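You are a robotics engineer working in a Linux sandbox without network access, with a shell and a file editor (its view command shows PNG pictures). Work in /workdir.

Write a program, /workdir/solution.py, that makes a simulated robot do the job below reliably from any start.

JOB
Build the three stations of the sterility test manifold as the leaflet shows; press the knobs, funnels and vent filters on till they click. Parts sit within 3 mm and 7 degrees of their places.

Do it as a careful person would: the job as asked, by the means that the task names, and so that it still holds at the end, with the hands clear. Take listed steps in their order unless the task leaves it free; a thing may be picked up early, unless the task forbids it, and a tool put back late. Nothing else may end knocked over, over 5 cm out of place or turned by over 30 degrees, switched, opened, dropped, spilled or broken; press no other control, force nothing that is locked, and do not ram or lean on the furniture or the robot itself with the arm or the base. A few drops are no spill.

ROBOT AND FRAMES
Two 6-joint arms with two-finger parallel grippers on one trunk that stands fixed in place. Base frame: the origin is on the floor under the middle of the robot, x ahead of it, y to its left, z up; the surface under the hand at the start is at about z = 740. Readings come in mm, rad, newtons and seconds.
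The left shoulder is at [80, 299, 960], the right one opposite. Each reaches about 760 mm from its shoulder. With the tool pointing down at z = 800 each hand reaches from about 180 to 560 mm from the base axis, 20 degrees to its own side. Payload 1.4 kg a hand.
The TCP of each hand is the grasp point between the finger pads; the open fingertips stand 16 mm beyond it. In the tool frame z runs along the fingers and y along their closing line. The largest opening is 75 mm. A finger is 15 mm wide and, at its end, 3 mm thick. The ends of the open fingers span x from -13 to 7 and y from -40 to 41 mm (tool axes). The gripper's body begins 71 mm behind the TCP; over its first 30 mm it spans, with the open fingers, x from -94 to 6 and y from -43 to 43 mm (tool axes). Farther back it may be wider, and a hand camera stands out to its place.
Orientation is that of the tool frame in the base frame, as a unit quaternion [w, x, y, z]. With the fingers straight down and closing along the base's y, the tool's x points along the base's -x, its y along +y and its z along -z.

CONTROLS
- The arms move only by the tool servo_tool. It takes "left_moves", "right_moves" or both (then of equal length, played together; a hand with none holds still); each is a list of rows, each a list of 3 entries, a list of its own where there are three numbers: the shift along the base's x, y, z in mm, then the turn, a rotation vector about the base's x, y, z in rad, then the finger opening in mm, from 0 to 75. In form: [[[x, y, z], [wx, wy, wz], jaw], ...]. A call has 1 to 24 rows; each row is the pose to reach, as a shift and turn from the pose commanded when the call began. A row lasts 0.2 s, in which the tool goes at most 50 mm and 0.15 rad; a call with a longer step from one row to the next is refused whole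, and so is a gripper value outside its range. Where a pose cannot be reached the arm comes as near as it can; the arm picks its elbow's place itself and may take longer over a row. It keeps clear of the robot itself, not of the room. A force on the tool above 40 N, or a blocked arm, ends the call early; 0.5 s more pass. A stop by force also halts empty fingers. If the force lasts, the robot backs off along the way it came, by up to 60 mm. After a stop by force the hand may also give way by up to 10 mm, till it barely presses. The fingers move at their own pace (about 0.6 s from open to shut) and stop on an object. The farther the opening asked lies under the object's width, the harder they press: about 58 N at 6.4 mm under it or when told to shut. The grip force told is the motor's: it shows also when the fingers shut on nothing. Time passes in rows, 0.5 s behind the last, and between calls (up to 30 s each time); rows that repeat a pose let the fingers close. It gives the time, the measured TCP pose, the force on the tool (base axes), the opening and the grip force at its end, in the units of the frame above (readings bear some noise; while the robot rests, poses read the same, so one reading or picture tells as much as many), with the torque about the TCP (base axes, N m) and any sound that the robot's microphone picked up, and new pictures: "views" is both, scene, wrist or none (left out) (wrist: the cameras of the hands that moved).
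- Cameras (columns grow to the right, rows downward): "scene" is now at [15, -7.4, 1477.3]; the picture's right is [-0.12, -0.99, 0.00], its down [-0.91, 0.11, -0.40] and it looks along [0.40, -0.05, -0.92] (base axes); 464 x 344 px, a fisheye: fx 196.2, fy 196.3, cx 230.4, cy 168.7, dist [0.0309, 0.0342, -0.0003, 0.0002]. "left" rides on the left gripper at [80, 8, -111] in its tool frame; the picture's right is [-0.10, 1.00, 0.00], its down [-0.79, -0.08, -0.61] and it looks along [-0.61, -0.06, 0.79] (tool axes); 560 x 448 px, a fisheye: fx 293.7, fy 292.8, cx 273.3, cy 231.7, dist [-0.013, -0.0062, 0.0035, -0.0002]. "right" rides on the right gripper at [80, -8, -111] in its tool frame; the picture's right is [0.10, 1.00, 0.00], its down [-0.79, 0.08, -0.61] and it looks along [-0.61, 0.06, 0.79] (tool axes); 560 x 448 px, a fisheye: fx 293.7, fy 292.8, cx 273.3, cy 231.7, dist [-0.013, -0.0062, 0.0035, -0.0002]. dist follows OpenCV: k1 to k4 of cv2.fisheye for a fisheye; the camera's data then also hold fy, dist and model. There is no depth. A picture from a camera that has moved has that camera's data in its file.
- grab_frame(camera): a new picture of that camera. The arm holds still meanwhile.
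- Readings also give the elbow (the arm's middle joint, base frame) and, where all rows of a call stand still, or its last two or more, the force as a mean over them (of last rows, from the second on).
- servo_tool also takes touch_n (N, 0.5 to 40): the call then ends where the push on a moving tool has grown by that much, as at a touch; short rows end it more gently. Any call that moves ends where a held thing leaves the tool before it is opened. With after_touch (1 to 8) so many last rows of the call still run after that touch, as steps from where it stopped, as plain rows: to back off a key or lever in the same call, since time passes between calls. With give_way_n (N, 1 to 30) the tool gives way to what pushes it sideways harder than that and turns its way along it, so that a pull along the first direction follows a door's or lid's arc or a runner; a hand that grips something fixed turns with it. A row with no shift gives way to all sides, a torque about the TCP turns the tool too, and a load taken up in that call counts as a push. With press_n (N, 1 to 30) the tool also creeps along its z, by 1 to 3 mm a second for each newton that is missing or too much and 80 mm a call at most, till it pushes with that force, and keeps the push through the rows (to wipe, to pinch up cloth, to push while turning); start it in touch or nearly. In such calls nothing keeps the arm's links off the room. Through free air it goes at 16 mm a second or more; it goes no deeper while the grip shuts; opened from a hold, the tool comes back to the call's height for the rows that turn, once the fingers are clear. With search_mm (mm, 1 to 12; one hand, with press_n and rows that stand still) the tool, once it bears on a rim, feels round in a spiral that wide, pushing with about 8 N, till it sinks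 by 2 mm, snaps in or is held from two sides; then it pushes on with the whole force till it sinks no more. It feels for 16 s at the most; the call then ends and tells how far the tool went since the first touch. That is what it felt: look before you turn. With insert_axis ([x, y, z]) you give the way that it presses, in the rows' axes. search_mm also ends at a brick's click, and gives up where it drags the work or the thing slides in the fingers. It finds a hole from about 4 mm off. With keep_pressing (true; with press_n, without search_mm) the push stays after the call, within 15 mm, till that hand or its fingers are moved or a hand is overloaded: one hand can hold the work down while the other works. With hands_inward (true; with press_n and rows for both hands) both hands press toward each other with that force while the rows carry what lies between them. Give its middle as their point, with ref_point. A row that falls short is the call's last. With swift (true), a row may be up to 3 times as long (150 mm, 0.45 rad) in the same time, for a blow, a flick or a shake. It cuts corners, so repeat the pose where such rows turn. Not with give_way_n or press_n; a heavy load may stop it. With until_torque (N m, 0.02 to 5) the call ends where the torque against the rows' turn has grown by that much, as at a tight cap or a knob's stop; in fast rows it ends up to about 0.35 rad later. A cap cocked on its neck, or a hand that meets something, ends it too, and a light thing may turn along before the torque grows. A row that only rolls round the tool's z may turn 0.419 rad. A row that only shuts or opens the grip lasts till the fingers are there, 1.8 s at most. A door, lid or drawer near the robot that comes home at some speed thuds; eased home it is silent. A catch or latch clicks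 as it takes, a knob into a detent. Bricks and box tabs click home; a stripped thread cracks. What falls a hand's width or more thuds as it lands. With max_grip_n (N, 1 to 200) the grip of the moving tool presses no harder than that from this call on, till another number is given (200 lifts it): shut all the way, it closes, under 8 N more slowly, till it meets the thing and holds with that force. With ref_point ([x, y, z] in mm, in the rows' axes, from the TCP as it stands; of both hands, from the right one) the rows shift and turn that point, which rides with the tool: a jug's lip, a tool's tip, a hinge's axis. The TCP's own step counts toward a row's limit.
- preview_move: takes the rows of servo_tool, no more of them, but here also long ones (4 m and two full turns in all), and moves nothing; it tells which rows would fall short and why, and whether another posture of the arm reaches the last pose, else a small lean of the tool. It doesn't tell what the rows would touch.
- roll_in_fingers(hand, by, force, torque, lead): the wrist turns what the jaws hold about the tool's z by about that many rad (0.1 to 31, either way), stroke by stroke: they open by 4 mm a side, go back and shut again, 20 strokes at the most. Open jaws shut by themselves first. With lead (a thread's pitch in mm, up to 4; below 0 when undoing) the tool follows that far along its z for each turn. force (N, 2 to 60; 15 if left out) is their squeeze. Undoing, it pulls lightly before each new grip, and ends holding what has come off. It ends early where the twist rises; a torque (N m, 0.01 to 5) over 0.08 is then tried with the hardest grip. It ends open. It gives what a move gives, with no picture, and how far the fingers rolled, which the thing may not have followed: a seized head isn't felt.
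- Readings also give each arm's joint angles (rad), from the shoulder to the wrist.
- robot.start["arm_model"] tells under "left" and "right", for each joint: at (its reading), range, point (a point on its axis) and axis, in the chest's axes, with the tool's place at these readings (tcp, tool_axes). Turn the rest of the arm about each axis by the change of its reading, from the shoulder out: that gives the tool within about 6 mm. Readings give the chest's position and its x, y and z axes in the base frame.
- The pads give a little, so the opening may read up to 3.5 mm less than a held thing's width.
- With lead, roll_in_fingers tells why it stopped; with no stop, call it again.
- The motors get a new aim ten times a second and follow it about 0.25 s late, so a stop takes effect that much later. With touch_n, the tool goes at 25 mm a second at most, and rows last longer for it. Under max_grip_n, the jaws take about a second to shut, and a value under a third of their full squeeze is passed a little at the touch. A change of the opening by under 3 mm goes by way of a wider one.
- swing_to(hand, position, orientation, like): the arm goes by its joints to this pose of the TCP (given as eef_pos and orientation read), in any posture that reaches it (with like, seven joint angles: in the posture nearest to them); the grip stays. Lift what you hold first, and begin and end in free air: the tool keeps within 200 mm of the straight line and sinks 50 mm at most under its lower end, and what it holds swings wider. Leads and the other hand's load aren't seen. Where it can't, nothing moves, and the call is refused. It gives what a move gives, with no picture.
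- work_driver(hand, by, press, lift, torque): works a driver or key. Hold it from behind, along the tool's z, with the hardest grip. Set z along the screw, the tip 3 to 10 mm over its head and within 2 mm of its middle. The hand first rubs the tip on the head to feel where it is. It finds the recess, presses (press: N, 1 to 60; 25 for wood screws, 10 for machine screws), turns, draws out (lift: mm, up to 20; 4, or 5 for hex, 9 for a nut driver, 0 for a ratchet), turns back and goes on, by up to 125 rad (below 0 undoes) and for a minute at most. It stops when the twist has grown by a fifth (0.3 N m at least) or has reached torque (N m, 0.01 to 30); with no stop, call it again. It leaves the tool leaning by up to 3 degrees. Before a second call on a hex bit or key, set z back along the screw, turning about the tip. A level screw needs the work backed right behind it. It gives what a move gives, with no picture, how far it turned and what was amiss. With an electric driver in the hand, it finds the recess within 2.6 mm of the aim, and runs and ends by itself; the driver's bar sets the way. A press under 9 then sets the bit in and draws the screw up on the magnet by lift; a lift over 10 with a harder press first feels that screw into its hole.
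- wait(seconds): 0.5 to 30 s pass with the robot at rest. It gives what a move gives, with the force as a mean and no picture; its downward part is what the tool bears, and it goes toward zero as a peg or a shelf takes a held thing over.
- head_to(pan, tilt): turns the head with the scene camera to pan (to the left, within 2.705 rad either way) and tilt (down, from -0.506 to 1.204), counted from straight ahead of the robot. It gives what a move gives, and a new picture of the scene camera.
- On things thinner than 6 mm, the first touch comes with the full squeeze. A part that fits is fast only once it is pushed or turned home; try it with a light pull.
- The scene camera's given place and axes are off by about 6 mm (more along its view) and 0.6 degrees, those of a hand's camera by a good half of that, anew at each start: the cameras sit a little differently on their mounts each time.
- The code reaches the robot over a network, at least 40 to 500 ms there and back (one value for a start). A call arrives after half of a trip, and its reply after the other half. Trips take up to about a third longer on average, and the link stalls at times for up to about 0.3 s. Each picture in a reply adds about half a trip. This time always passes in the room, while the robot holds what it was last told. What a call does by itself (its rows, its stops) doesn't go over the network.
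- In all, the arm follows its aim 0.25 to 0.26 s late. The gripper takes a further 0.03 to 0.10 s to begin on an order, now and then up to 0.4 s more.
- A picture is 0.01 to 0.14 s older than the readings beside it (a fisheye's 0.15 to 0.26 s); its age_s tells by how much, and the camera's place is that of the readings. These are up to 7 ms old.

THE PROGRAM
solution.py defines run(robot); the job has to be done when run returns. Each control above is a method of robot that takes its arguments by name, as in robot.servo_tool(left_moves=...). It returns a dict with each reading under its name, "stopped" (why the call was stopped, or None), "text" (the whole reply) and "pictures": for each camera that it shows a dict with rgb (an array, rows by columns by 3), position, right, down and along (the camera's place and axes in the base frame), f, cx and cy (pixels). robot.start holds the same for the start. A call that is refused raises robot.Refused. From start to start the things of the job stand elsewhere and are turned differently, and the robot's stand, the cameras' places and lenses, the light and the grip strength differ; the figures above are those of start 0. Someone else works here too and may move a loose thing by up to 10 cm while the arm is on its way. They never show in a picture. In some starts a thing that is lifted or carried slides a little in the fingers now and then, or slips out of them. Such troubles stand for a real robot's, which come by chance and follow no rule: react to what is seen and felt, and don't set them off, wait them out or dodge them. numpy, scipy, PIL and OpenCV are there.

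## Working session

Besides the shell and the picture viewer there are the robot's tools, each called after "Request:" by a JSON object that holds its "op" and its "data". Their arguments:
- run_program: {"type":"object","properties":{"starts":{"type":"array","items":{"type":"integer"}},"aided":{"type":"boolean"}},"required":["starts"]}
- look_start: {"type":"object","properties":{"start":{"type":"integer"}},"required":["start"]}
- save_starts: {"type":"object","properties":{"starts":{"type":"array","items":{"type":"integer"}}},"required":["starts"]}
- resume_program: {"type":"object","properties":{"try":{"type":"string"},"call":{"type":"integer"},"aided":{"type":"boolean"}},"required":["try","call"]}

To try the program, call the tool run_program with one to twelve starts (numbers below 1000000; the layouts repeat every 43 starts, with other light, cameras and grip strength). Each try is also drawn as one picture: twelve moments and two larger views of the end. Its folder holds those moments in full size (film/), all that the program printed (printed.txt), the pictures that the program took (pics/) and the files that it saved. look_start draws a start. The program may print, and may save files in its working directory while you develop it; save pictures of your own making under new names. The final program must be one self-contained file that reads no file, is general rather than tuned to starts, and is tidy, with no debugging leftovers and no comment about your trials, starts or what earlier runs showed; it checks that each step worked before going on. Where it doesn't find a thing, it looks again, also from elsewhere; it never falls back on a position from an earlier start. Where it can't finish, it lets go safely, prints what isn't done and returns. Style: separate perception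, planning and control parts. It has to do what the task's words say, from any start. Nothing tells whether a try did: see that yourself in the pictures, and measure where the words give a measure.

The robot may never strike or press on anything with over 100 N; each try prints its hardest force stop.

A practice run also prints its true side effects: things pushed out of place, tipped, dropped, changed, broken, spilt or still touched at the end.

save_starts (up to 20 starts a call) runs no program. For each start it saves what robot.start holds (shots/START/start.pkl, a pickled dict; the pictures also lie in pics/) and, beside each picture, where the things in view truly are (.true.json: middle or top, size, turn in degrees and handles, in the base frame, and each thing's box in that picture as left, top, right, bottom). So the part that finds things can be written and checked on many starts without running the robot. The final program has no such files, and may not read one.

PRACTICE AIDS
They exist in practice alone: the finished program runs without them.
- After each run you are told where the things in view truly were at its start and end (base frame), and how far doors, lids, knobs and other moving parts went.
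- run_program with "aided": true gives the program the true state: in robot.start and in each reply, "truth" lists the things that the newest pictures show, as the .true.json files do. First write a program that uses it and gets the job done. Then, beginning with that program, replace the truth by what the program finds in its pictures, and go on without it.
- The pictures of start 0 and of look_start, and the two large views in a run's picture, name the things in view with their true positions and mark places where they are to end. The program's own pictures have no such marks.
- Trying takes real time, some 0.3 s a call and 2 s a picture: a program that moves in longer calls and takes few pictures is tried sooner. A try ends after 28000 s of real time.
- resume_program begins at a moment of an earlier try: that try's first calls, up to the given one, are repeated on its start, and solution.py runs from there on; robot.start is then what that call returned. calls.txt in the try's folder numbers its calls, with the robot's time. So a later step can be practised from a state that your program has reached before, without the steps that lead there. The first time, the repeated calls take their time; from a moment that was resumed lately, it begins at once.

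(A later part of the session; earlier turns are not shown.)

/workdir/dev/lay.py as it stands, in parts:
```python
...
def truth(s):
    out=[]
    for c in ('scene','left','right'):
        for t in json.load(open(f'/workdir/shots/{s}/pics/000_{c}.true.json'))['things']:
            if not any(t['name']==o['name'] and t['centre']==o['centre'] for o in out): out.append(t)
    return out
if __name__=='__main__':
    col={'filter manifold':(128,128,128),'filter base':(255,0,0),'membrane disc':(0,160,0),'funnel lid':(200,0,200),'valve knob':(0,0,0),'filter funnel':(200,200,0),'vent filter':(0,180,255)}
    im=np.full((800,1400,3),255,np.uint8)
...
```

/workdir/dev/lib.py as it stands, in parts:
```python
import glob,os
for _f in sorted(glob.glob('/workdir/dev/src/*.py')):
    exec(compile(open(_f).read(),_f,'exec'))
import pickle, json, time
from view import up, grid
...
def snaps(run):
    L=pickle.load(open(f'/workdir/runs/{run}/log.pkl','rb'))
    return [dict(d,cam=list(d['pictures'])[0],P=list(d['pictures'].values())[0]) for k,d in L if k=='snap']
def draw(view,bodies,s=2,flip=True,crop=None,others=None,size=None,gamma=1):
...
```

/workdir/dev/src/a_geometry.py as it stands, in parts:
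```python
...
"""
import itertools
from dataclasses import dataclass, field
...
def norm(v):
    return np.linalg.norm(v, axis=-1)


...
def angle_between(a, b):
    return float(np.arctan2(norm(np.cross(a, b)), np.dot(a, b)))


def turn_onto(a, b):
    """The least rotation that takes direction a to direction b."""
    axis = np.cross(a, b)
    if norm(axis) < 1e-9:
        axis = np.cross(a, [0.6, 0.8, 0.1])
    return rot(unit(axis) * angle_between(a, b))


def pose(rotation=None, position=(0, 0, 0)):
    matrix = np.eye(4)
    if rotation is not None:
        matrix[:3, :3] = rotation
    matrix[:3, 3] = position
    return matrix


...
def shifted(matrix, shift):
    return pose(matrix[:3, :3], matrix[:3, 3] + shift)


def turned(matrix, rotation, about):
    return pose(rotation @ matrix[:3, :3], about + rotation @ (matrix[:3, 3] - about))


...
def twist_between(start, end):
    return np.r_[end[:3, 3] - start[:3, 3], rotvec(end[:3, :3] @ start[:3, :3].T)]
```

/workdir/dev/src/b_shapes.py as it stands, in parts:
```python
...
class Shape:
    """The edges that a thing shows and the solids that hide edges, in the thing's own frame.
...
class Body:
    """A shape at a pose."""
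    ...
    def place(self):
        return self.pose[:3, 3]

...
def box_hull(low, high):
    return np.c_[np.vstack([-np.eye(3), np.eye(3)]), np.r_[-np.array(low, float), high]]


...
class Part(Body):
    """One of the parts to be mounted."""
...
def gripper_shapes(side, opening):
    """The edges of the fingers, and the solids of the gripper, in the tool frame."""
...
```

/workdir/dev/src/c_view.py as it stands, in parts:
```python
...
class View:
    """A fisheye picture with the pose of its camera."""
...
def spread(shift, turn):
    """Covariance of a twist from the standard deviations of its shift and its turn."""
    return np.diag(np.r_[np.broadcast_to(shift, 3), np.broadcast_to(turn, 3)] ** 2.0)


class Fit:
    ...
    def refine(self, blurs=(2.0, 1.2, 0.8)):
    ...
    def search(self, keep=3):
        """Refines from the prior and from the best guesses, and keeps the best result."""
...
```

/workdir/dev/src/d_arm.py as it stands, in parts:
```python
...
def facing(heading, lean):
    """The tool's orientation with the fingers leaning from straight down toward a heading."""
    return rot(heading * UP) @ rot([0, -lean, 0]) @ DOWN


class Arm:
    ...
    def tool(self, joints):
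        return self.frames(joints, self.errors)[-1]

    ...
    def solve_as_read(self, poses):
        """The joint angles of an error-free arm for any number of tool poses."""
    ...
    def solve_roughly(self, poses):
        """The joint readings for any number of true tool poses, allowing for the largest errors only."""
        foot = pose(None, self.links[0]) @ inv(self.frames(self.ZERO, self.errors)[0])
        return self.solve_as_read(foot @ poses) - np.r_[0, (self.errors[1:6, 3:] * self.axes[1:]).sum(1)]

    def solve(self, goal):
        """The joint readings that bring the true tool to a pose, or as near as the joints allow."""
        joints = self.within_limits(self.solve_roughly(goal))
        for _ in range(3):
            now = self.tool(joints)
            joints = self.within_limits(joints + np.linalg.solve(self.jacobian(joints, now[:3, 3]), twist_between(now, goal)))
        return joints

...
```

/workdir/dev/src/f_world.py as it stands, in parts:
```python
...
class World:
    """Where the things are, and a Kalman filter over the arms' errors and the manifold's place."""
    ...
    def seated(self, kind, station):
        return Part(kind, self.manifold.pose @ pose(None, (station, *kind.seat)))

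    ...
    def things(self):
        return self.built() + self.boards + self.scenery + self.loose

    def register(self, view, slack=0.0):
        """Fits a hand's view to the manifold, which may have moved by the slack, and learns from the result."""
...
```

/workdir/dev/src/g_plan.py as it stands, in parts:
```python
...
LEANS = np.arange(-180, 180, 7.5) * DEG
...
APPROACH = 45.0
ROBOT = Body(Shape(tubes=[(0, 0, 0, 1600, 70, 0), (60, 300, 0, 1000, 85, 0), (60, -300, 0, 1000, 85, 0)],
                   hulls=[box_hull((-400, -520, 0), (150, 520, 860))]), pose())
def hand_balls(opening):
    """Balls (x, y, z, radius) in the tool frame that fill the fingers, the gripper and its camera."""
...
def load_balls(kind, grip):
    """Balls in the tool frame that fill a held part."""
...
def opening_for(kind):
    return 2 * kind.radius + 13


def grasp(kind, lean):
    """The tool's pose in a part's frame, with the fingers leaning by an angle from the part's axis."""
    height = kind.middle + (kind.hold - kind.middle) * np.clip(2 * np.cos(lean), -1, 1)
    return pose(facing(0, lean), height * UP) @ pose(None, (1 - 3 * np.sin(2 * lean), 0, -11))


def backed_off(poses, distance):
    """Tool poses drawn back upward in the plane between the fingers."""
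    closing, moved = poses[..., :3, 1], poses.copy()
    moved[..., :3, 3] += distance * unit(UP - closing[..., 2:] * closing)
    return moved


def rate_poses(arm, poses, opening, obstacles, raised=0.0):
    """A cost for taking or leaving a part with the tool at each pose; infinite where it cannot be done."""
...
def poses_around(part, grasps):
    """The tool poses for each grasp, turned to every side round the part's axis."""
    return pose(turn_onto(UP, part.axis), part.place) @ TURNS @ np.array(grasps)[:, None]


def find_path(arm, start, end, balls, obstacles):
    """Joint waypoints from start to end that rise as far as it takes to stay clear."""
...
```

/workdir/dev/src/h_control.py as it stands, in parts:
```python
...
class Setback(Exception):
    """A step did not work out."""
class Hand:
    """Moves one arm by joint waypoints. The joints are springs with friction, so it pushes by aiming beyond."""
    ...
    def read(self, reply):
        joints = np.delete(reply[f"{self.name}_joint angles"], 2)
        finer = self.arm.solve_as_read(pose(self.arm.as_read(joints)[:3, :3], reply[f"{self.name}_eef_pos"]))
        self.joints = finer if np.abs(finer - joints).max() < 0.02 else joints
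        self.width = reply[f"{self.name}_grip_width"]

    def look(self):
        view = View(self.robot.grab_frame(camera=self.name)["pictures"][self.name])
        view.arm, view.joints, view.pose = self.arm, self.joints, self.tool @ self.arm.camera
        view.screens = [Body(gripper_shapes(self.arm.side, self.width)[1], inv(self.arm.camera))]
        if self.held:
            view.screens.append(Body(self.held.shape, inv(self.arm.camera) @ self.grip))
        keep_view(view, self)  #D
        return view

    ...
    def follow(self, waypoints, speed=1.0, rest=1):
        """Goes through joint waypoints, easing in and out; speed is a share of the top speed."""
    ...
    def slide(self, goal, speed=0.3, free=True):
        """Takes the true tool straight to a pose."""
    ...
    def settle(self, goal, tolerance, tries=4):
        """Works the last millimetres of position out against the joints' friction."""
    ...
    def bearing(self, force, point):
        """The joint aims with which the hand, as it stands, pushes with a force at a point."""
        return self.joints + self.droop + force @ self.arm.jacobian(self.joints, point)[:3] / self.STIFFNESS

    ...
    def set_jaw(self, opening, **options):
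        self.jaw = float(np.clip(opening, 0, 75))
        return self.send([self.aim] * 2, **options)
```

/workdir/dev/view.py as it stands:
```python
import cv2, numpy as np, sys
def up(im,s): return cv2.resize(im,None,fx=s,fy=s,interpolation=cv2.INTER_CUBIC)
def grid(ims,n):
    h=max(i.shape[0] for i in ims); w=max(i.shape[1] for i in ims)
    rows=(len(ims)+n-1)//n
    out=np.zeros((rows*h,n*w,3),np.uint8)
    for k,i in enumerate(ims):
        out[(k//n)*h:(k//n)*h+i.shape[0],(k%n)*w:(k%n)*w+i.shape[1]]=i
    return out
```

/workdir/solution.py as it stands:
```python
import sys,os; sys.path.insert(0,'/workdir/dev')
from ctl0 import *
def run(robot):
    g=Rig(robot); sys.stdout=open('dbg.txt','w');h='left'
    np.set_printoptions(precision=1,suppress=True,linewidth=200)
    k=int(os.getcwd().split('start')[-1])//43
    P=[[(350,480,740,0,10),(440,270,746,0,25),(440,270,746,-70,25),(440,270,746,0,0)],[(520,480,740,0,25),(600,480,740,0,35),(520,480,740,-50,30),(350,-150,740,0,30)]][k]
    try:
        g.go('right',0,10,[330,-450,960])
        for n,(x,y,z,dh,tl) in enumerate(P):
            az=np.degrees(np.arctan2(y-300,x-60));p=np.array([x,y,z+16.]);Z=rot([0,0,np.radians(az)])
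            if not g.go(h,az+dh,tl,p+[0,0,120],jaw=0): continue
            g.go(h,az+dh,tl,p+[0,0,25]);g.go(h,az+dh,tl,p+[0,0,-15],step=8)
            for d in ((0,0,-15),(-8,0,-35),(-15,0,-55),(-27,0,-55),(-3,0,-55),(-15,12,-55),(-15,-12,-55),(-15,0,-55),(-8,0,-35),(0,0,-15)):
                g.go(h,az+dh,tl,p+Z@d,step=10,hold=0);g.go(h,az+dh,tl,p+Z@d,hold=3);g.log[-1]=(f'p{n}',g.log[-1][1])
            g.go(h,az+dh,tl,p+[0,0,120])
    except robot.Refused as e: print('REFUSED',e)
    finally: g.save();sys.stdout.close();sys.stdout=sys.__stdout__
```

```bash
cd /workdir/dev/src; cat >> g_plan.py <<'E'


@dataclass
class Transfer:
    """A way to take a part to a goal: the arm, and the tool's poses at both ends."""
    cost: float = np.inf
    arm: Arm = None
    part: Part = None
    take: np.ndarray = None
    goal: Part = None
    put: np.ndarray = None


def cheapest(transfers):
    return min([Transfer(), *transfers], key=lambda transfer: transfer.cost)


class Planner:
    """Chooses how to get parts to their seats."""

    def __init__(self, world):
        self.world = world

    def obstacles(self, without=None):
        return [ROBOT] + [body for body in self.world.things() if body is not without]

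    def best_sides(self, arm, part, grasps, without, raised=0.0, near=None):
        """For each grasp, the cost and the tool pose of the best side from which to come at a part."""
        poses = poses_around(part, grasps)
        costs = rate_poses(arm, poses, opening_for(part.kind), self.obstacles(without), raised)
        if near is not None:
            costs += 2 * np.minimum(norm(arm.solve_roughly(backed_off(poses, APPROACH)) - near), 1)
        return costs.min(1), poses[np.arange(len(grasps)), costs.argmin(1)]

    def direct(self, parts, goals, arms, near=None):
        """The best way to take one of the parts to one of the goals in one grasp."""
        grasps, found = [grasp(parts[0].kind, lean) for lean in LEANS], []
        for arm in arms:
            takes = [self.best_sides(arm, part, grasps, part, near=near) for part in parts]
            usable = np.flatnonzero(np.min([costs for costs, _ in takes], axis=0) < np.inf)
            for goal in goals if len(usable) else []:
                put_costs, puts = self.best_sides(arm, goal, [grasps[k] for k in usable], parts[0] if len(parts) == 1 else None, 5)
                for part, (costs, poses) in zip(parts, takes):
                    total = costs[usable] + 1.5 * put_costs + 0.5 * ((LEANS[usable] - 15 * DEG) / (30 * DEG)).clip(-2, 2) ** 2
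                    k = total.argmin()
                    found.append(Transfer(total[k], arm, part, poses[usable[k]], goal, puts[k]))
        return cheapest(found)

    def placing(self, arm, grip, goals, near=None):
        """The best way to bring a part that is already held to one of the goals."""
        sides = [self.best_sides(arm, goal, [inv(grip)], None, 5, near) for goal in goals]
        return cheapest(Transfer(costs[0], arm, goal=goal, put=poses[0]) for goal, (costs, poses) in zip(goals, sides))
E
cat > i_job.py <<'E'
# ======================================================================================
# Control: the job
# ======================================================================================


def wobble(shift, tilt, axis=UP):
    """Covariance of a round part's pose; its turn about its own axis does not matter."""
    covariance = spread(shift, 0)
    covariance[3:, 3:] = tilt ** 2 * (np.eye(3) - np.outer(axis, axis))
    return covariance


def aligned(tool, part, goal):
    """The tool pose that puts a part, held as it is, onto the goal with the least turn."""
    return shifted(turned(tool, turn_onto(part.axis, goal.axis), part.place), goal.place - part.place)


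class Job:
    """Mounts the parts in the leaflet's order."""

    def __init__(self, robot):
        self.robot = robot
        self.hands = {name: Hand(robot, name) for name in SIDE}
        self.world = World([hand.arm for hand in self.hands.values()])
        self.planner = Planner(self.world)

    def travel(self, hand, goal):
        for other in self.hands.values():
            if other is not hand:
                self.park(other)
        self.route(hand, hand.arm.solve(goal))

    def route(self, hand, end):
        balls = hand_balls(max(hand.jaw, hand.width))
        if hand.held:
            balls = np.vstack([balls, load_balls(hand.held, hand.grip)])
        way = find_path(hand.arm, hand.joints, end, balls, self.planner.obstacles())
        hand.follow(way[1:] + hand.droop, 0.7 if hand.held else 1.0)

    def park(self, hand):
        side = hand.arm.side
        end = hand.arm.solve_as_read(pose(facing(side * 50 * DEG, 0), (270, side * 540, 980)))
        if np.abs(hand.joints - end).max() > 0.1:
            self.route(hand, end)

    def fit_camera(self, hand):
        """Finds how the hand's camera sits from where it sees the fingers."""
        view = hand.look()
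        view.pose, view.screens = hand.arm.camera, []
        fingers = Body(gripper_shapes(hand.arm.side, hand.width)[0], pose())
        fit = Fit(view, spread(3, 0.3 * DEG), [view], [fingers]).search()
        note("fingers", hand.name, round(fit.score, 2), tw(twist_between(fit.prior, view.pose)))  #D
        if fit.score > 0.45:
            hand.arm.camera = view.pose
        return fit.score > 0.45

    def fit_part(self, view, part, shift, tilt):
        fit = Fit(part, wobble(shift, tilt, part.axis), [view], [part], self.world.things()).search()
        note(f"part pic {view.number} score {fit.score:.2f} n {fit.count} tilt {part.tilt / DEG:.1f}", part.place, tw(twist_between(fit.prior, part.pose)))  #D
        if part.tilt < 3 * DEG:
            part.pose = turned(part.pose, turn_onto(part.axis, UP), part.centre)
            fit = Fit(part, wobble(2, 0.3 * DEG), [view], [part], self.world.things()).refine((1.2, 0.8))
        return fit.score > 0.3

    def fit_held(self, hand, view, slip=1.0):
        """Finds the held part in the view, and with that how it sits in the fingers."""
        part, axes = Part(hand.held, hand.tool @ hand.grip), np.kron(np.eye(2), hand.tool[:3, :3])
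        lever = np.eye(6)
        lever[:3, 3:] = np.cross(np.eye(3), -part.kind.hold * part.axis).T
        covariance = lever @ axes @ spread((slip, 0.4, slip), np.array([0.7, 2 * slip, 0.7]) * DEG) @ (lever @ axes).T
        screen = view.screens.pop()
        fit = Fit(part, covariance, [view], [part], self.world.built()).search()
        note(f"held pic {view.number} score {fit.score:.2f} n {fit.count} in tool", tw(axes.T @ twist_between(fit.prior, part.pose)), "sd", tw(np.sqrt(np.diag(fit.covariance))))  #D
        hand.grip = inv(hand.tool) @ part.pose
        view.screens.append(Body(screen.shape, inv(hand.arm.camera) @ hand.grip))
        return part

    def pick(self, transfer, goals):
        hand, part = self.hands[transfer.arm.name], transfer.part
        hand.jaw = opening_for(part.kind)
        for _ in range(3):
            self.travel(hand, backed_off(transfer.take, APPROACH))
            view = hand.look()
            if not self.fit_part(view, part, (6, 6, 4), 6 * DEG):
                raise Setback(f"the {part.kind.name} is not where it was")
            transfer = self.planner.direct([part], goals, [hand.arm], hand.joints)
            if transfer.cost == np.inf:
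                raise Setback(f"the {part.kind.name} cannot be taken as planned")
            if np.abs(hand.arm.solve(backed_off(transfer.take, APPROACH)) - hand.joints).max() < 0.3:
                break
        held = inv(transfer.take) @ part.pose
        hand.slide(backed_off(transfer.take, 32), 0.6)
        hand.slide(backed_off(transfer.take, 1))
        view = hand.look()
        self.fit_part(view, part, 1.5, 1 * DEG)
        take = aligned(transfer.take, Part(part.kind, transfer.take @ held), part)
        hand.settle(take, 1.2)
        hand.set_jaw(0)
        note("closed", hand.width, 2 * part.kind.radius)  #D
        if not -5 < hand.width - 2 * part.kind.radius < 2:
            hand.set_jaw(opening_for(part.kind))
            hand.slide(backed_off(hand.tool, APPROACH))
            raise Setback(f"the {part.kind.name} was not gripped")
        grip = Part(part.kind, inv(hand.tool) @ part.pose)
        centred = turned(grip.pose, turn_onto(grip.axis, grip.axis * [1, 0, 1]), grip.centre)
        hand.held, hand.grip = part.kind, shifted(centred, grip.centre * [0, -1, 0])
        self.world.loose.remove(part)
        hand.slide(shifted(hand.tool, 35 * UP), 0.4)
        self.fit_held(hand, hand.look(), 2)
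        return hand

    def sight(self, hand, station):
        """Takes a picture over a seat and returns the held part and the part as it should end up."""
        view, kind = hand.look(), hand.held
        if not (self.world.register(view) or self.world.register(view, 8)):
            note("MANIFOLD NOT FOUND")  #D
        part, goal = self.fit_held(hand, view), self.world.seated(kind, station)
        if kind in SITS_ON:
            built = self.world.built()
            support = built[1 + self.world.mounted.index((SITS_ON[kind], station))]
            fit = Fit(support, wobble((0.7, 0.7, 0.5), 0.5 * DEG), [view], [support], built).search()
            note(f"support score {fit.score:.2f} n {fit.count}", tw(twist_between(fit.prior, support.pose)))  #D
            goal.pose = support.pose @ inv(fit.prior) @ goal.pose
        return part, goal

    def mount(self, hand, stations):
        kind = hand.held
        goals = [self.world.seated(kind, station) for station in stations]
        transfer = self.planner.placing(hand.arm, hand.grip, goals)
        if transfer.cost == np.inf:
            raise Setback("no way to the seat")
        station = stations[goals.index(transfer.goal)]
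        self.travel(hand, shifted(transfer.put, (kind.depth + 28) * UP))
        part, goal = self.sight(hand, station)
        for attempt in range(4):
            for turn in range(4):
                over = shifted(aligned(hand.tool, part, goal), (kind.depth + 4) * UP)
                if turn == 0 and attempt == 0:
                    hand.slide(shifted(over, 12 * UP), 0.5)
                    hand.slide(over)
                hand.settle(over, 0.6)
                part, goal = self.sight(hand, station)
                note("  hover off", part.place - goal.place - kind.depth * UP, "tilt", round(angle_between(part.axis, goal.axis) / DEG, 1))  #D
                if norm((part.place - goal.place)[:2]) < 0.7:
                    break
            height = lambda: (hand.tool @ hand.grip)[2, 3] - goal.place[2]
            hand.slide(shifted(hand.tool, (kind.depth - 5 - height()) * UP), 0.06, free=False)
            note("  entered to", round(height(), 1), "of", kind.depth, "force", hand.force(), "off", (hand.tool @ hand.grip)[:2, 3] - goal.place[:2])  #D
            if height() > kind.depth - 2.5:
                tip = (hand.tool @ hand.grip)[:3, 3]
                pushes = [(0, 0, -4)] + [(2 * np.cos(a), 2 * np.sin(a), -4) for a in np.arange(9) * np.pi / 4] + [(0, 0, -4)]
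                hand.follow([hand.bearing(np.array(push), tip) for push in pushes], 0.3)
                note("  wiggled to", round(height(), 1), "force", hand.force(), "off", (hand.tool @ hand.grip)[:2, 3] - goal.place[:2])  #D
            if height() < kind.depth - 2.5:
                break
            hand.follow([hand.joints + hand.droop], 0.5)
            part, goal = self.sight(hand, station)
            note("  on rim, off", part.place - goal.place - kind.depth * UP)  #D
            hand.slide(shifted(hand.tool, 8 * UP))
            part, goal = self.sight(hand, station)
        hand.slide(shifted(hand.tool, -height() * UP), 0.15, free=False)
        note("  slid to", round(height(), 1), "force", hand.force())  #D
        for force in (6, 12, 18, 24, 30) if kind.clicks else (6,):
            said = hand.follow([hand.bearing(-force * UP, (hand.tool @ hand.grip)[:3, 3])], 0.4)
            note("  pressed", force, "to", round(height(), 1), "force", hand.force(), [l for l in said.split("\n") if "click" in l or "sound" in l or hand.name + "_ft" in l])  #D
            if "click" in said:
                break
        hand.follow([hand.joints + hand.droop], 0.6)
        hand.follow([hand.joints + hand.droop], 0.6)
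        part, goal = self.sight(hand, station)  #D
        note("  seated off", part.place - goal.place, "tilt", round(angle_between(part.axis, goal.axis) / DEG, 1))  #D
        hand.set_jaw(2 * kind.radius + 10)
        hand.held = None
        self.world.mounted.append((kind, station))
        hand.slide(backed_off(hand.tool, APPROACH), 0.4)
        view = hand.look()
        self.world.register(view)
        built = self.world.built()
        fit = Fit(built[-1], wobble(1.5, 2 * DEG), [view], built[-1:], built).search()
        note(f"  CHECK pic {view.number} score {fit.score:.2f}", tw(twist_between(fit.prior, built[-1].pose)))  #D

    def run(self):
        dev_survey(self)  #D
        for kind in KINDS:
            for _ in range(4):
                stations = [station for station in STATIONS if (kind, station) not in self.world.mounted
                            and (kind not in SITS_ON or (SITS_ON[kind], station) in self.world.mounted)]
                parts = [part for part in self.world.loose if part.kind is kind]
                if not stations or not parts or sum(k is kind for k, _ in self.world.mounted) >= DEV_COUNT:
                    break
                goals = [self.world.seated(kind, station) for station in stations]
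                transfer = self.planner.direct(parts, goals, self.world.arms)
                note("=====", kind.name, transfer.cost, transfer.arm and (transfer.arm.name, transfer.part.place, transfer.arm.solve(transfer.take), "lean", round(angle_between(-transfer.put[:3, 2], UP) / DEG)))  #D
                if transfer.cost == np.inf:
                    break
                try:
                    self.mount(self.pick(transfer, goals), stations)
                except Setback as setback:
                    print(setback)
                    note("SETBACK", setback)  #D
                    if any(hand.held for hand in self.hands.values()):
                        return


def run(robot):
    robot = Spy(robot)  #D
    Job(robot).run()
E
cd ..; cat > devkit.py <<'E'
# dev helpers, exec'd into the solution's namespace
import os, sys, time, pickle, json
cv2.setNumThreads(1)
np.set_printoptions(precision=2,suppress=True,linewidth=220)
DEV=dict(t=0,calls=0,t0=time.time(),f=None,truth=[],log=None)
DEV_COUNT=1
def tw(t): return np.asarray(t)*[1,1,1,57.3,57.3,57.3]
def note(*a):
    if DEV['f']: print(f"[{DEV['calls']} {DEV['t']:.0f}s]",*a,file=DEV['f'],flush=True)
    elif DEV.get('talk'): print(*a)
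def dump(*r):
    if DEV['log']: pickle.dump(r,DEV['log']);DEV['log'].flush()
def keep_view(view,hand): view.number=DEV['calls'];view.width=hand.width
View.number=-1;View.width=75
class Spy:
    def __init__(s,robot):
        s.r=robot;s.start=robot.start;s.Refused=robot.Refused
        DEV['f']=open('dbg.txt','w');DEV['log']=open('log.pkl','wb');s.take(robot.start)
    def take(s,d):
        for t in d.get('truth',[]):
            DEV['truth']=[o for o in DEV['truth'] if o['name']!=t['name'] or norm(np.subtract(o['centre'],t['centre']))>15]+[t]
    def __getattr__(s,n):
        def call(**kw):
            d=getattr(s.r,n)(**kw);DEV['calls']+=1;DEV['t']=d.get('t',DEV['t']);s.take(d)
            dump('call',DEV['calls'],n,kw,{k:v for k,v in d.items() if k!='pictures'},time.time()-DEV['t0'],time.process_time())
            extra={k:v for k,v in d.items() if k not in s.start and 'mean' not in k and 'joints allow' not in k}
            if extra and n!='grab_frame': note('   EXTRA',extra)
            return d
        return call
def shape_name(sh): return next((k.name for k in KINDS if k.shape is sh),'manifold' if sh is MANIFOLD else next((n+' board' for n,b in BOARDS.items() if b is sh),'?'))
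_search=Fit.search
def _logged(self,*a,**k):
    r=_search(self,*a,**k);v=self.views[0]
    dump('fit',dict(pic=v.number,hand=v.arm and v.arm.name,cam=v.pose,mount=v.arm and v.arm.camera,width=v.width,who=sys._getframe(1).f_code.co_name,score=self.score,count=self.count,prior=self.prior,cov=self.prior_covariance,joints=v.joints,
        bodies=[(shape_name(b.shape),b.pose) for b in self.bodies],others=[(shape_name(b.shape),b.pose) for b in self.others if b not in self.bodies],screens=[(shape_name(b.shape),b.pose) for b in v.screens]))
    return r
Fit.search=_logged
def truth_part(t):
    k=[k for k in KINDS if k.name==t['name']][0]
    return Part(k,pose(None,[*t['centre'][:2],t['centre'][2]-k.shape.tubes[:,3].max()/2]))
def dev_survey(job):
    w=job.world
    for h in job.hands.values(): job.park(h)
    job.robot.head_to(pan=0,tilt=1.15)
    m=[t for t in DEV['truth'] if t['name']=='filter manifold'][-1]
    w.manifold.pose=pose(rot(m['yaw']*DEG*UP),[*m['centre'][:2],740]);c=w.manifold.place
    for h in job.hands.values():
        s=h.arm.side
        job.travel(h,pose(facing(0,0),(450,s*330,900)));job.fit_camera(h)
        az=np.arctan2(c[1]-300*s,c[0]-60)
        for dh,tl,back,z in ((0,10,170,190),(s*.9,20,70,160),(-s*.8,25,60,150)):
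            job.travel(h,pose(facing(az+dh,tl*DEG),c+[-back*np.cos(az+dh),-back*np.sin(az+dh),z]))
            w.register(h.look())
    w.loose=[truth_part(t) for t in DEV['truth'] if t['name']!='filter manifold' and t['tilt']<20]
    note('loose',len(w.loose))
    if norm(c[:2]-[462,12])<20:
        w.boards=[Body(BOARDS[n],pose(None,(407.5,281*s,740))) for n,s in SIDE.items()]
        w.scenery=[Body(Shape(hulls=[box_hull((0,-212,0),(100,212,300))]),pose(rot([0,.45,0]),(594,0,740)))]
E
cat > build.py <<'E'
import glob,sys,re
parts=[open(f).read().rstrip('\n') for f in sorted(glob.glob('/workdir/dev/src/*.py'))]
s='\n\n\n'.join(parts)+'\n'
if 'final' in sys.argv: s=''.join(l for l in s.splitlines(True) if not l.rstrip().endswith('#D'))
else: s=s.replace('import itertools','import os; os.environ["OPENBLAS_NUM_THREADS"]="1"; import itertools',1)+'\n\n'+open('/workdir/dev/devkit.py').read()+''.join(a+'\n' for a in sys.argv[1:])
compile(s,'s','exec');open('/workdir/solution.py','w').write(s);print(len(s.splitlines()),'lines')
E
python3 - <<'E'
s=open('lib.py').read()
s=s.replace("import glob,os\n","import glob,os\nos.environ['OPENBLAS_NUM_THREADS']='1'\n").replace("import pickle, json, time","exec(open('/workdir/dev/devkit.py').read())")
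open('lib.py','w').write(s)
E
cat > k2.py <<'E'
from lib import *
from lay import truth
DEV['talk']=1
T=truth(0);w=World([Arm(n) for n in SIDE]);m=T[0];w.manifold.pose=pose(rot(m['yaw']*DEG*UP),[*m['centre'][:2],740])
w.loose=[truth_part(t) for t in T[1:]];w.boards=[Body(BOARDS[n],pose(None,(407.5,281*s,740))) for n,s in SIDE.items()]
w.scenery=[Body(Shape(hulls=[box_hull((0,-212,0),(100,212,300))]),pose(rot([0,.45,0]),(594,0,740)))]
P=Planner(w)
for k in KINDS:
    goals=[w.seated(k,s) for s in STATIONS]
    for p in [p for p in w.loose if p.kind is k]:
        t0=time.time();t=P.direct([p],goals,w.arms);t1=time.time()
        if t.cost==np.inf: print(k.name,p.place,'none');continue
        way=find_path(t.arm,t.arm.solve(backed_off(t.take,35)),t.arm.solve(backed_off(t.put,45)),np.vstack([hand_balls(2*k.radius),load_balls(k,inv(t.take)@p.pose)]),P.obstacles(p))
        print(k.name,p.place,round(t.cost,1),t.arm.name,t.arm.solve(t.take),t.arm.solve(t.put),round(angle_between(-t.put[:3,2],UP)/DEG),round(t1-t0,2),round(time.time()-t1,2),[round(t.arm.tool(q)[2,3]) for q in way])
    w.mounted+=[(k,s) for s in STATIONS]
E
python3 k2.py; python3 build.py
```

```text
valve knob [355.  337.  745.5] 1.1 left [-0.13  0.34  2.3   0.27  1.44 -0.53] [0.43 0.99 1.05 0.83 1.57 0.01] 15 0.15 0.03 [813, 813, 847, 847]
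valve knob [334.  -56.  739.5] 0.9 right [0.73 0.55 2.   0.33 1.6  0.1 ] [0.47 0.9  1.23 0.75 1.58 0.05] 15 0.16 0.02 [807, 837, 847, 847]
filter base [289.  250.  745.5] 0.6 left [0.17 0.24 2.45 0.34 1.64 0.58] [0.46 0.88 1.25 0.88 1.58 0.04] 7 0.18 0.02 [813, 813, 850, 850]
filter base [250.  398.  739.5] 0.8 left [-0.52  0.2   2.54  0.29  1.64  0.52] [0.46 0.88 1.25 0.88 1.58 0.04] 7 0.12 0.02 [807, 807, 850, 850]
filter base [527.  191.  746.5] 0.4 left [0.23 0.9  1.33 0.65 1.58 0.02] [0.46 0.75 1.48 0.64 1.58 0.04] 15 0.11 0.02 [814, 844, 850, 850]
membrane disc [330. 122. 740.] 2.6 left [ 0.59  0.55  2.06  0.4   1.57 -0.04] [0.46 0.85 1.21 0.94 1.58 0.04] 7 0.24 0.03 [795, 825, 870, 870]
membrane disc [551. 263. 743.] 2.1 left [0.08 0.98 1.24 0.66 1.59 0.07] [0.46 0.72 1.45 0.71 1.58 0.04] 15 0.12 0.02 [798, 828, 870, 870]
membrane disc [587. 337. 740.] 2.9 left [-0.07  1.16  0.9   0.82  1.55 -0.07] [0.46 0.72 1.45 0.71 1.58 0.04] 15 0.12 0.03 [795, 795, 870, 870]
filter funnel [ 402. -413.  744.] 0.2 right [-0.32  0.46  2.    0.42  1.6   0.1 ] [ 0.54  0.64  1.45  0.79  1.55 -0.08] 15 0.12 0.03 [836, 896, 902, 902]
filter funnel [ 472. -321.  746.] 0.2 right [-0.05  0.62  1.73  0.53  1.56 -0.05] [ 0.54  0.64  1.45  0.79  1.55 -0.08] 15 0.13 0.03 [838, 898, 902, 902]
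funnel lid [256.  -85.  739.5] 2.0 left [ 1.1   0.77  1.65  0.46  1.53 -0.15] [0.46 0.66 1.32 0.9  1.58 0.04] 15 0.25 0.04 [797, 887, 929, 929]
funnel lid [ 588.  -279.   739.5] 2.2 right [0.05 1.01 1.2  0.55 1.67 0.24] [ 0.54  0.49  1.6   0.66  1.54 -0.08] 23 0.08 0.03 [797, 857, 929, 929]
funnel lid [ 328.  -232.   745.5] 2.1 right [ 0.24  0.31  2.41  0.18  1.47 -0.37] [ 0.54  0.62  1.39  0.88  1.55 -0.08] 15 0.18 0.04 [803, 863, 929, 929]
vent filter [ 271. -402.  740.] 2.6 right [-0.46  0.25  2.53  0.29  1.32 -1.29] [ 0.54  0.6   1.34  0.93  1.55 -0.08] 15 0.12 0.03 [797, 797, 944, 944]
vent filter [245.   7. 740.] 1.7 right [ 1.03  0.56  2.04  0.29  1.51 -0.22] [ 0.54  0.6   1.34  0.93  1.55 -0.08] 15 0.45 0.06 [797, 827, 944, 944]
1238 lines
```

Request:
{"op": "run_program", "data": {"starts": [0], "aided": true}}

```text
start 0: the program ran to its end; ended at 360 s after 266 calls; force stops 0; side effects: none; picture: runs/009_start0/film.png
truly, at the start (base frame, mm): filter manifold middle [462.0, 12.0, 766.0], turned 81.0 degrees; filter base middle [289.0, 250.0, 764.0], turned 24.0 degrees; membrane disc middle [330.0, 122.0, 747.0], turned -177.0 degrees; funnel lid middle [256.0, -85.0, 752.0], turned 94.0 degrees; filter base middle [250.0, 398.0, 758.0], turned -163.0 degrees; membrane disc middle [551.0, 263.0, 750.0], turned -40.0 degrees; funnel lid middle [588.0, -279.0, 752.0], turned 76.0 degrees; filter base middle [527.0, 191.0, 765.0], turned -84.0 degrees; membrane disc middle [587.0, 337.0, 747.0], turned 16.0 degrees; funnel lid middle [328.0, -232.0, 758.0], turned -134.0 degrees; valve knob middle [355.0, 337.0, 761.0], turned -54.0 degrees; filter funnel middle [402.0, -413.0, 778.0], turned 78.0 degrees; vent filter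 middle [271.0, -402.0, 752.0], turned -69.0 degrees; valve knob middle [334.0, -56.0, 755.0], turned -35.0 degrees; filter funnel middle [472.0, -321.0, 780.0], turned 95.0 degrees; vent filter middle [245.0, 7.0, 752.0], turned -57.0 degrees
truly, at the end (base frame, mm): filter manifold middle [462.0, 12.0, 766.0], turned 81.0 degrees; filter base middle [289.0, 250.0, 764.0], turned 24.0 degrees; membrane disc middle [330.0, 122.0, 747.0], turned -177.0 degrees; funnel lid middle [466.0, 98.0, 875.0], turned 141.0 degrees; funnel lid middle [588.0, -279.0, 752.0], turned 76.0 degrees; filter base middle [466.0, 98.0, 791.0], turned -92.0 degrees; membrane disc middle [587.0, 337.0, 747.0], turned 16.0 degrees; funnel lid middle [328.0, -232.0, 758.0], turned -134.0 degrees; filter funnel middle [402.0, -413.0, 778.0], turned 78.0 degrees; vent filter middle [271.0, -402.0, 752.0], turned -69.0 degrees; valve knob middle [496.0, -80.0, 787.0], turned -48.0 degrees; filter funnel middle [472.0, -321.0, 780.0], turned 95.0 degrees; vent filter middle [466.0, 98.0, 891.0], turned -10.0 degrees; valve knob middle [426.0, 376.0, 761.0], turned -178.0 degrees; filter funnel middle [466.0, 98.0, 835.0], turned -113.0 degrees; vent filter middle [335.0, -157.0, 752.0], turned -55.0 degrees
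```

```bash
cd /workdir; cut -c1-220 runs/009_start0/dbg.txt | head -90
```

```text
[5 10s] fingers left 0.74 [-1.09  0.48  4.05  0.16 -0.08 -0.07]
[7 13s] register pic 7 score 0.56 n 866 surprise 1.3 [ 2.26  7.58  3.31  0.94  2.24 -0.19]
[9 17s] register pic 9 score 0.60 n 1019 surprise 2.7 [ 1.55 -0.27 -2.53  0.37  0.11  0.  ]
[11 22s] register pic 11 score 0.62 n 919 surprise 1.8 [ 1.73 -1.51 -0.02  0.02 -0.   -0.18]
[15 33s] fingers right 0.76 [ 0.39  2.39 -3.52 -0.3  -0.04  0.1 ]
[17 36s] register pic 17 score 0.59 n 932 surprise 1.6 [-9.37 -2.57  0.82 -0.37  0.05 -1.86]
[19 40s] register pic 19 score 0.60 n 1006 surprise 1.3 [-0.34  1.2   0.34  0.03  0.25  0.1 ]
[21 45s] register pic 21 score 0.62 n 928 surprise 2.4 [ 1.08  0.77  0.21 -0.26  0.21  0.3 ]
[21 45s] loose 16
[21 45s] ===== valve knob 0.8814012146481458 ('right', array([334. , -56. , 739.5]), array([0.73, 0.56, 1.98, 0.33, 1.59, 0.07]), 'lean', 15)
[23 48s] part pic 23 score 0.66 n 174 tilt 0.6 [330.   -57.01 740.02] [-4.   -1.01  0.52 -0.45  0.46  0.  ]
[26 52s] part pic 26 score 0.64 n 172 tilt 0.7 [329.88 -57.02 740.24] [-0.3  -0.2   0.2  -0.21  0.62 -0.  ]
[26 52s]    settle [ 0.7   0.2  -0.03]
[27 53s] closed 22.4 24.3
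[29 55s] held pic 29 score 0.65 n 119 in tool [-0.06  0.05  0.25 -0.07  0.81  0.02] sd [0.83 0.67 0.74 0.72 0.82 0.7 ]
[31 58s] register pic 31 score 0.61 n 1002 surprise 1.7 [-0.18  0.26  0.23  0.07  0.28 -0.08]
[31 58s] held pic 31 score 0.63 n 120 in tool [-0.06  0.02  0.17  0.01  0.07 -0.  ] sd [0.71 0.42 0.52 0.61 0.82 0.7 ]
[33 61s]    settle [ 1.3  -0.05  0.49]
[34 62s]    settle [0.91 0.55 1.58]
[35 64s]    settle [-0.69 -0.55  0.19]
[36 65s]    settle [-0.69 -0.55  0.19]
[38 66s] register pic 38 score 0.62 n 978 surprise 1.3 [-0.05 -0.01 -0.15 -0.05  0.22 -0.03]
[38 66s] held pic 38 score 0.63 n 119 in tool [-0.11 -0.06  0.09  0.12 -0.11 -0.03] sd [0.71 0.43 0.53 0.63 0.82 0.7 ]
[38 66s]   hover off [-0.14 -0.31  2.21] tilt 0.2
[39 68s]   entered to 10.4 of 15.0 force [ 0.29 -0.01 -1.52] off [-0.83  0.02]
[40 70s]   slid to 1.1 force [ 0.29  0.07 -1.8 ]
[41 71s]   pressed 6 to -0.3 force [-0.02 -0.18 -5.54] ['right_ft_force: [-0.7, -0.6, 4.5]']
[42 72s]    EXTRA {'heard': 'snap'}
[42 72s]   pressed 12 to -1.8 force [ -0.15   0.1  -11.53] ['right_ft_force: [-6.1, -2.3, 10.9]']
[43 74s]   pressed 18 to -2.8 force [ -0.03   0.02 -17.72] ['right_ft_force: [-4.0, -1.7, 16.7]']
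[44 75s]   pressed 24 to -4.1 force [  0.04  -0.15 -23.69] ['right_ft_force: [-1.6, -0.2, 21.9]']
[45 77s]   pressed 30 to -10.3 force [ -0.45  -0.22 -28.18] ['right_ft_force: [0.3, 0.1, 28.0]']
[48 80s] register pic 48 score 0.64 n 930 surprise 2.3 [ 0.29 -1.11 -0.69  0.02  0.02 -0.15]
[48 80s] held pic 48 score 0.67 n 110 in tool [ 0.17 -0.01  0.03 -0.    0.86  0.  ] sd [0.72 0.45 0.53 0.66 0.83 0.7 ]
[48 80s]   seated off [ 0.15 -0.14  0.34] tilt 0.8
[51 84s] register pic 51 score 0.61 n 1107 surprise 2.7 [ 0.07 -1.01 -0.88  0.15 -0.14 -0.14]
[51 84s]   CHECK pic 51 score 0.63 [-0.06 -0.16  0.15 -0.15  0.46  0.  ]
[51 84s] ===== filter base 0.3479723744723836 ('left', array([527. , 191. , 746.5]), array([0.24, 0.88, 1.36, 0.61, 1.59, 0.04]), 'lean', 15)
[54 94s] part pic 54 score 0.64 n 253 tilt 1.9 [525.19 189.87 743.45] [-1.81 -1.13 -3.05 -0.02  1.85  0.  ]
[57 97s] part pic 57 score 0.59 n 249 tilt 2.0 [525.1  190.94 743.65] [-1.51  1.24  0.95  0.34  1.65 -0.  ]
[57 97s]    settle [-0.06  0.59 -0.29]
[58 99s] closed 53.3 55.0
[60 101s] held pic 60 score 0.58 n 236 in tool [ 1.02 -0.41 -0.43  0.17  1.38 -0.04] sd [0.51 0.27 0.32 0.39 0.39 0.7 ]
[62 103s] register pic 62 score 0.58 n 931 surprise 1.9 [-0.02  1.45  1.    0.06  0.24  0.12]
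[62 103s] held pic 62 score 0.58 n 236 in tool [ 0.05 -0.15 -0.04  0.32  0.   -0.09] sd [0.45 0.31 0.29 0.38 0.37 0.7 ]
[64 107s]    settle [ 0.8  -0.27  1.05]
[65 108s]    settle [ 1.3  -0.38  1.13]
[66 109s]    settle [-0.91 -0.05 -0.64]
[67 110s]    settle [-0.42  0.82  0.03]
[69 111s] register pic 69 score 0.57 n 799 surprise 0.5 [-0.01 -0.01  0.24 -0.05  0.14 -0.04]
[69 111s] held pic 69 score 0.59 n 237 in tool [ 0.07 -0.11 -0.07  0.18  0.04 -0.05] sd [0.44 0.32 0.28 0.38 0.37 0.7 ]
[69 111s]   hover off [-1.1  -0.86  3.18] tilt 0.7
[69 111s]    settle [0.71 0.72 0.81]
[70 112s]    settle [ 0.53 -0.36  0.7 ]
[71 113s]    settle [ 0.62 -0.36  0.61]
[72 114s]    settle [-0.39  0.25 -1.27]
[74 116s] register pic 74 score 0.57 n 815 surprise 1.4 [ 0.05 -0.92  0.26  0.06  0.15 -0.08]
[74 116s] held pic 74 score 0.59 n 237 in tool [ 0.   -0.01  0.01  0.02  0.02 -0.01] sd [0.44 0.31 0.28 0.38 0.37 0.7 ]
[74 116s]   hover off [ 0.12 -1.34  4.85] tilt 0.7
[74 116s]    settle [-0.48  1.14 -0.86]
[75 117s]    settle [0.45 0.14 1.61]
[76 118s]    settle [ 0.85 -0.46  1.47]
[77 119s]    settle [-0.16 -0.14 -0.82]
[78 119s] register pic 78 score 0.56 n 803 surprise 1.4 [-0.42 -0.81 -0.41  0.02  0.07 -0.08]
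[78 119s] held pic 78 score 0.59 n 237 in tool [ 0.04 -0.05 -0.05  0.06  0.03 -0.02] sd [0.45 0.31 0.29 0.38 0.37 0.7 ]
[78 119s]   hover off [-0.92 -0.3   4.3 ] tilt 1.0
[78 119s]    settle [ 0.36  0.17 -0.32]
[79 119s] register pic 79 score 0.56 n 826 surprise 0.5 [-0.23 -0.69  0.16  0.03 -0.03 -0.01]
[79 119s] held pic 79 score 0.58 n 237 in tool [-0.02  0.02  0.02 -0.02 -0.02  0.01] sd [0.44 0.31 0.28 0.38 0.37 0.7 ]
[79 119s]   hover off [-0.7  -0.35  4.83] tilt 0.9
[80 123s]   entered to 15.2 of 20.0 force [-0.05 -0.02 -1.32] off [ 0.58 -0.83]
[81 124s]   slid to 0.8 force [ 0.3  -0.18 -1.89]
[82 126s]   pressed 6 to -2.1 force [-0.28  0.19 -4.73] ['left_ft_force: [2.0, -1.1, 3.1]']
[85 128s] register pic 85 score 0.56 n 749 surprise 0.3 [ 0.38  0.48  0.05  0.01  0.   -0.01]
[85 128s] held pic 85 score 0.57 n 237 in tool [-0.07  0.05  0.03 -0.04 -0.05  0.01] sd [0.45 0.32 0.28 0.38 0.37 0.7 ]
[85 128s]   seated off [ 1.71 -1.07  0.54] tilt 0.7
[88 132s] register pic 88 score 0.59 n 1171 surprise 2.9 [-0.51  0.07  0.69  0.12 -0.11  0.27]
[88 132s]   CHECK pic 88 score 0.64 [ 0.49 -0.39 -0.72 -0.28  0.2  -0.  ]
[88 132s] ===== membrane disc 2.111571176708197 ('left', array([551., 263., 743.]), array([0.09, 0.96, 1.28, 0.6 , 1.6 , 0.09]), 'lean', 15)
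[90 135s] part pic 90 score 0.68 n 193 tilt 10.4 [546.88 266.17 740.75] [-4.12  3.17 -2.25  0.53 10.38  0.  ]
[93 138s] part pic 93 score 0.69 n 192 tilt 10.9 [546.54 265.38 741.95] [-0.34 -0.79  1.2   0.14  0.49 -0.02]
[93 138s]    settle [ 1.92 -0.31  0.31]
[94 140s]    settle [ 0.23 -0.32  2.93]
[95 141s]    settle [ 0.92 -0.31  1.66]
[96 142s]    settle [-2.81  0.19 -3.23]
[98 144s] closed 37.7 39.4
[100 146s] held pic 100 score 0.71 n 168 in tool [-2.44 -0.33 -0.5   0.07 -1.58 -0.03] sd [0.67 0.17 0.58 0.46 0.49 0.69]
[102 149s] register pic 102 score 0.57 n 1109 surprise 1.2 [ 0.02  0.78  0.06  0.07 -0.07  0.07]
[102 149s] held pic 102 score 0.70 n 168 in tool [ 0.11  0.    0.01  0.03  0.22 -0.01] sd [0.54 0.31 0.38 0.45 0.46 0.7 ]
[102 149s] support score 0.59 n 212 [ 0.34 -0.18 -0.25 -0.07 -0.02  0.  ]
```

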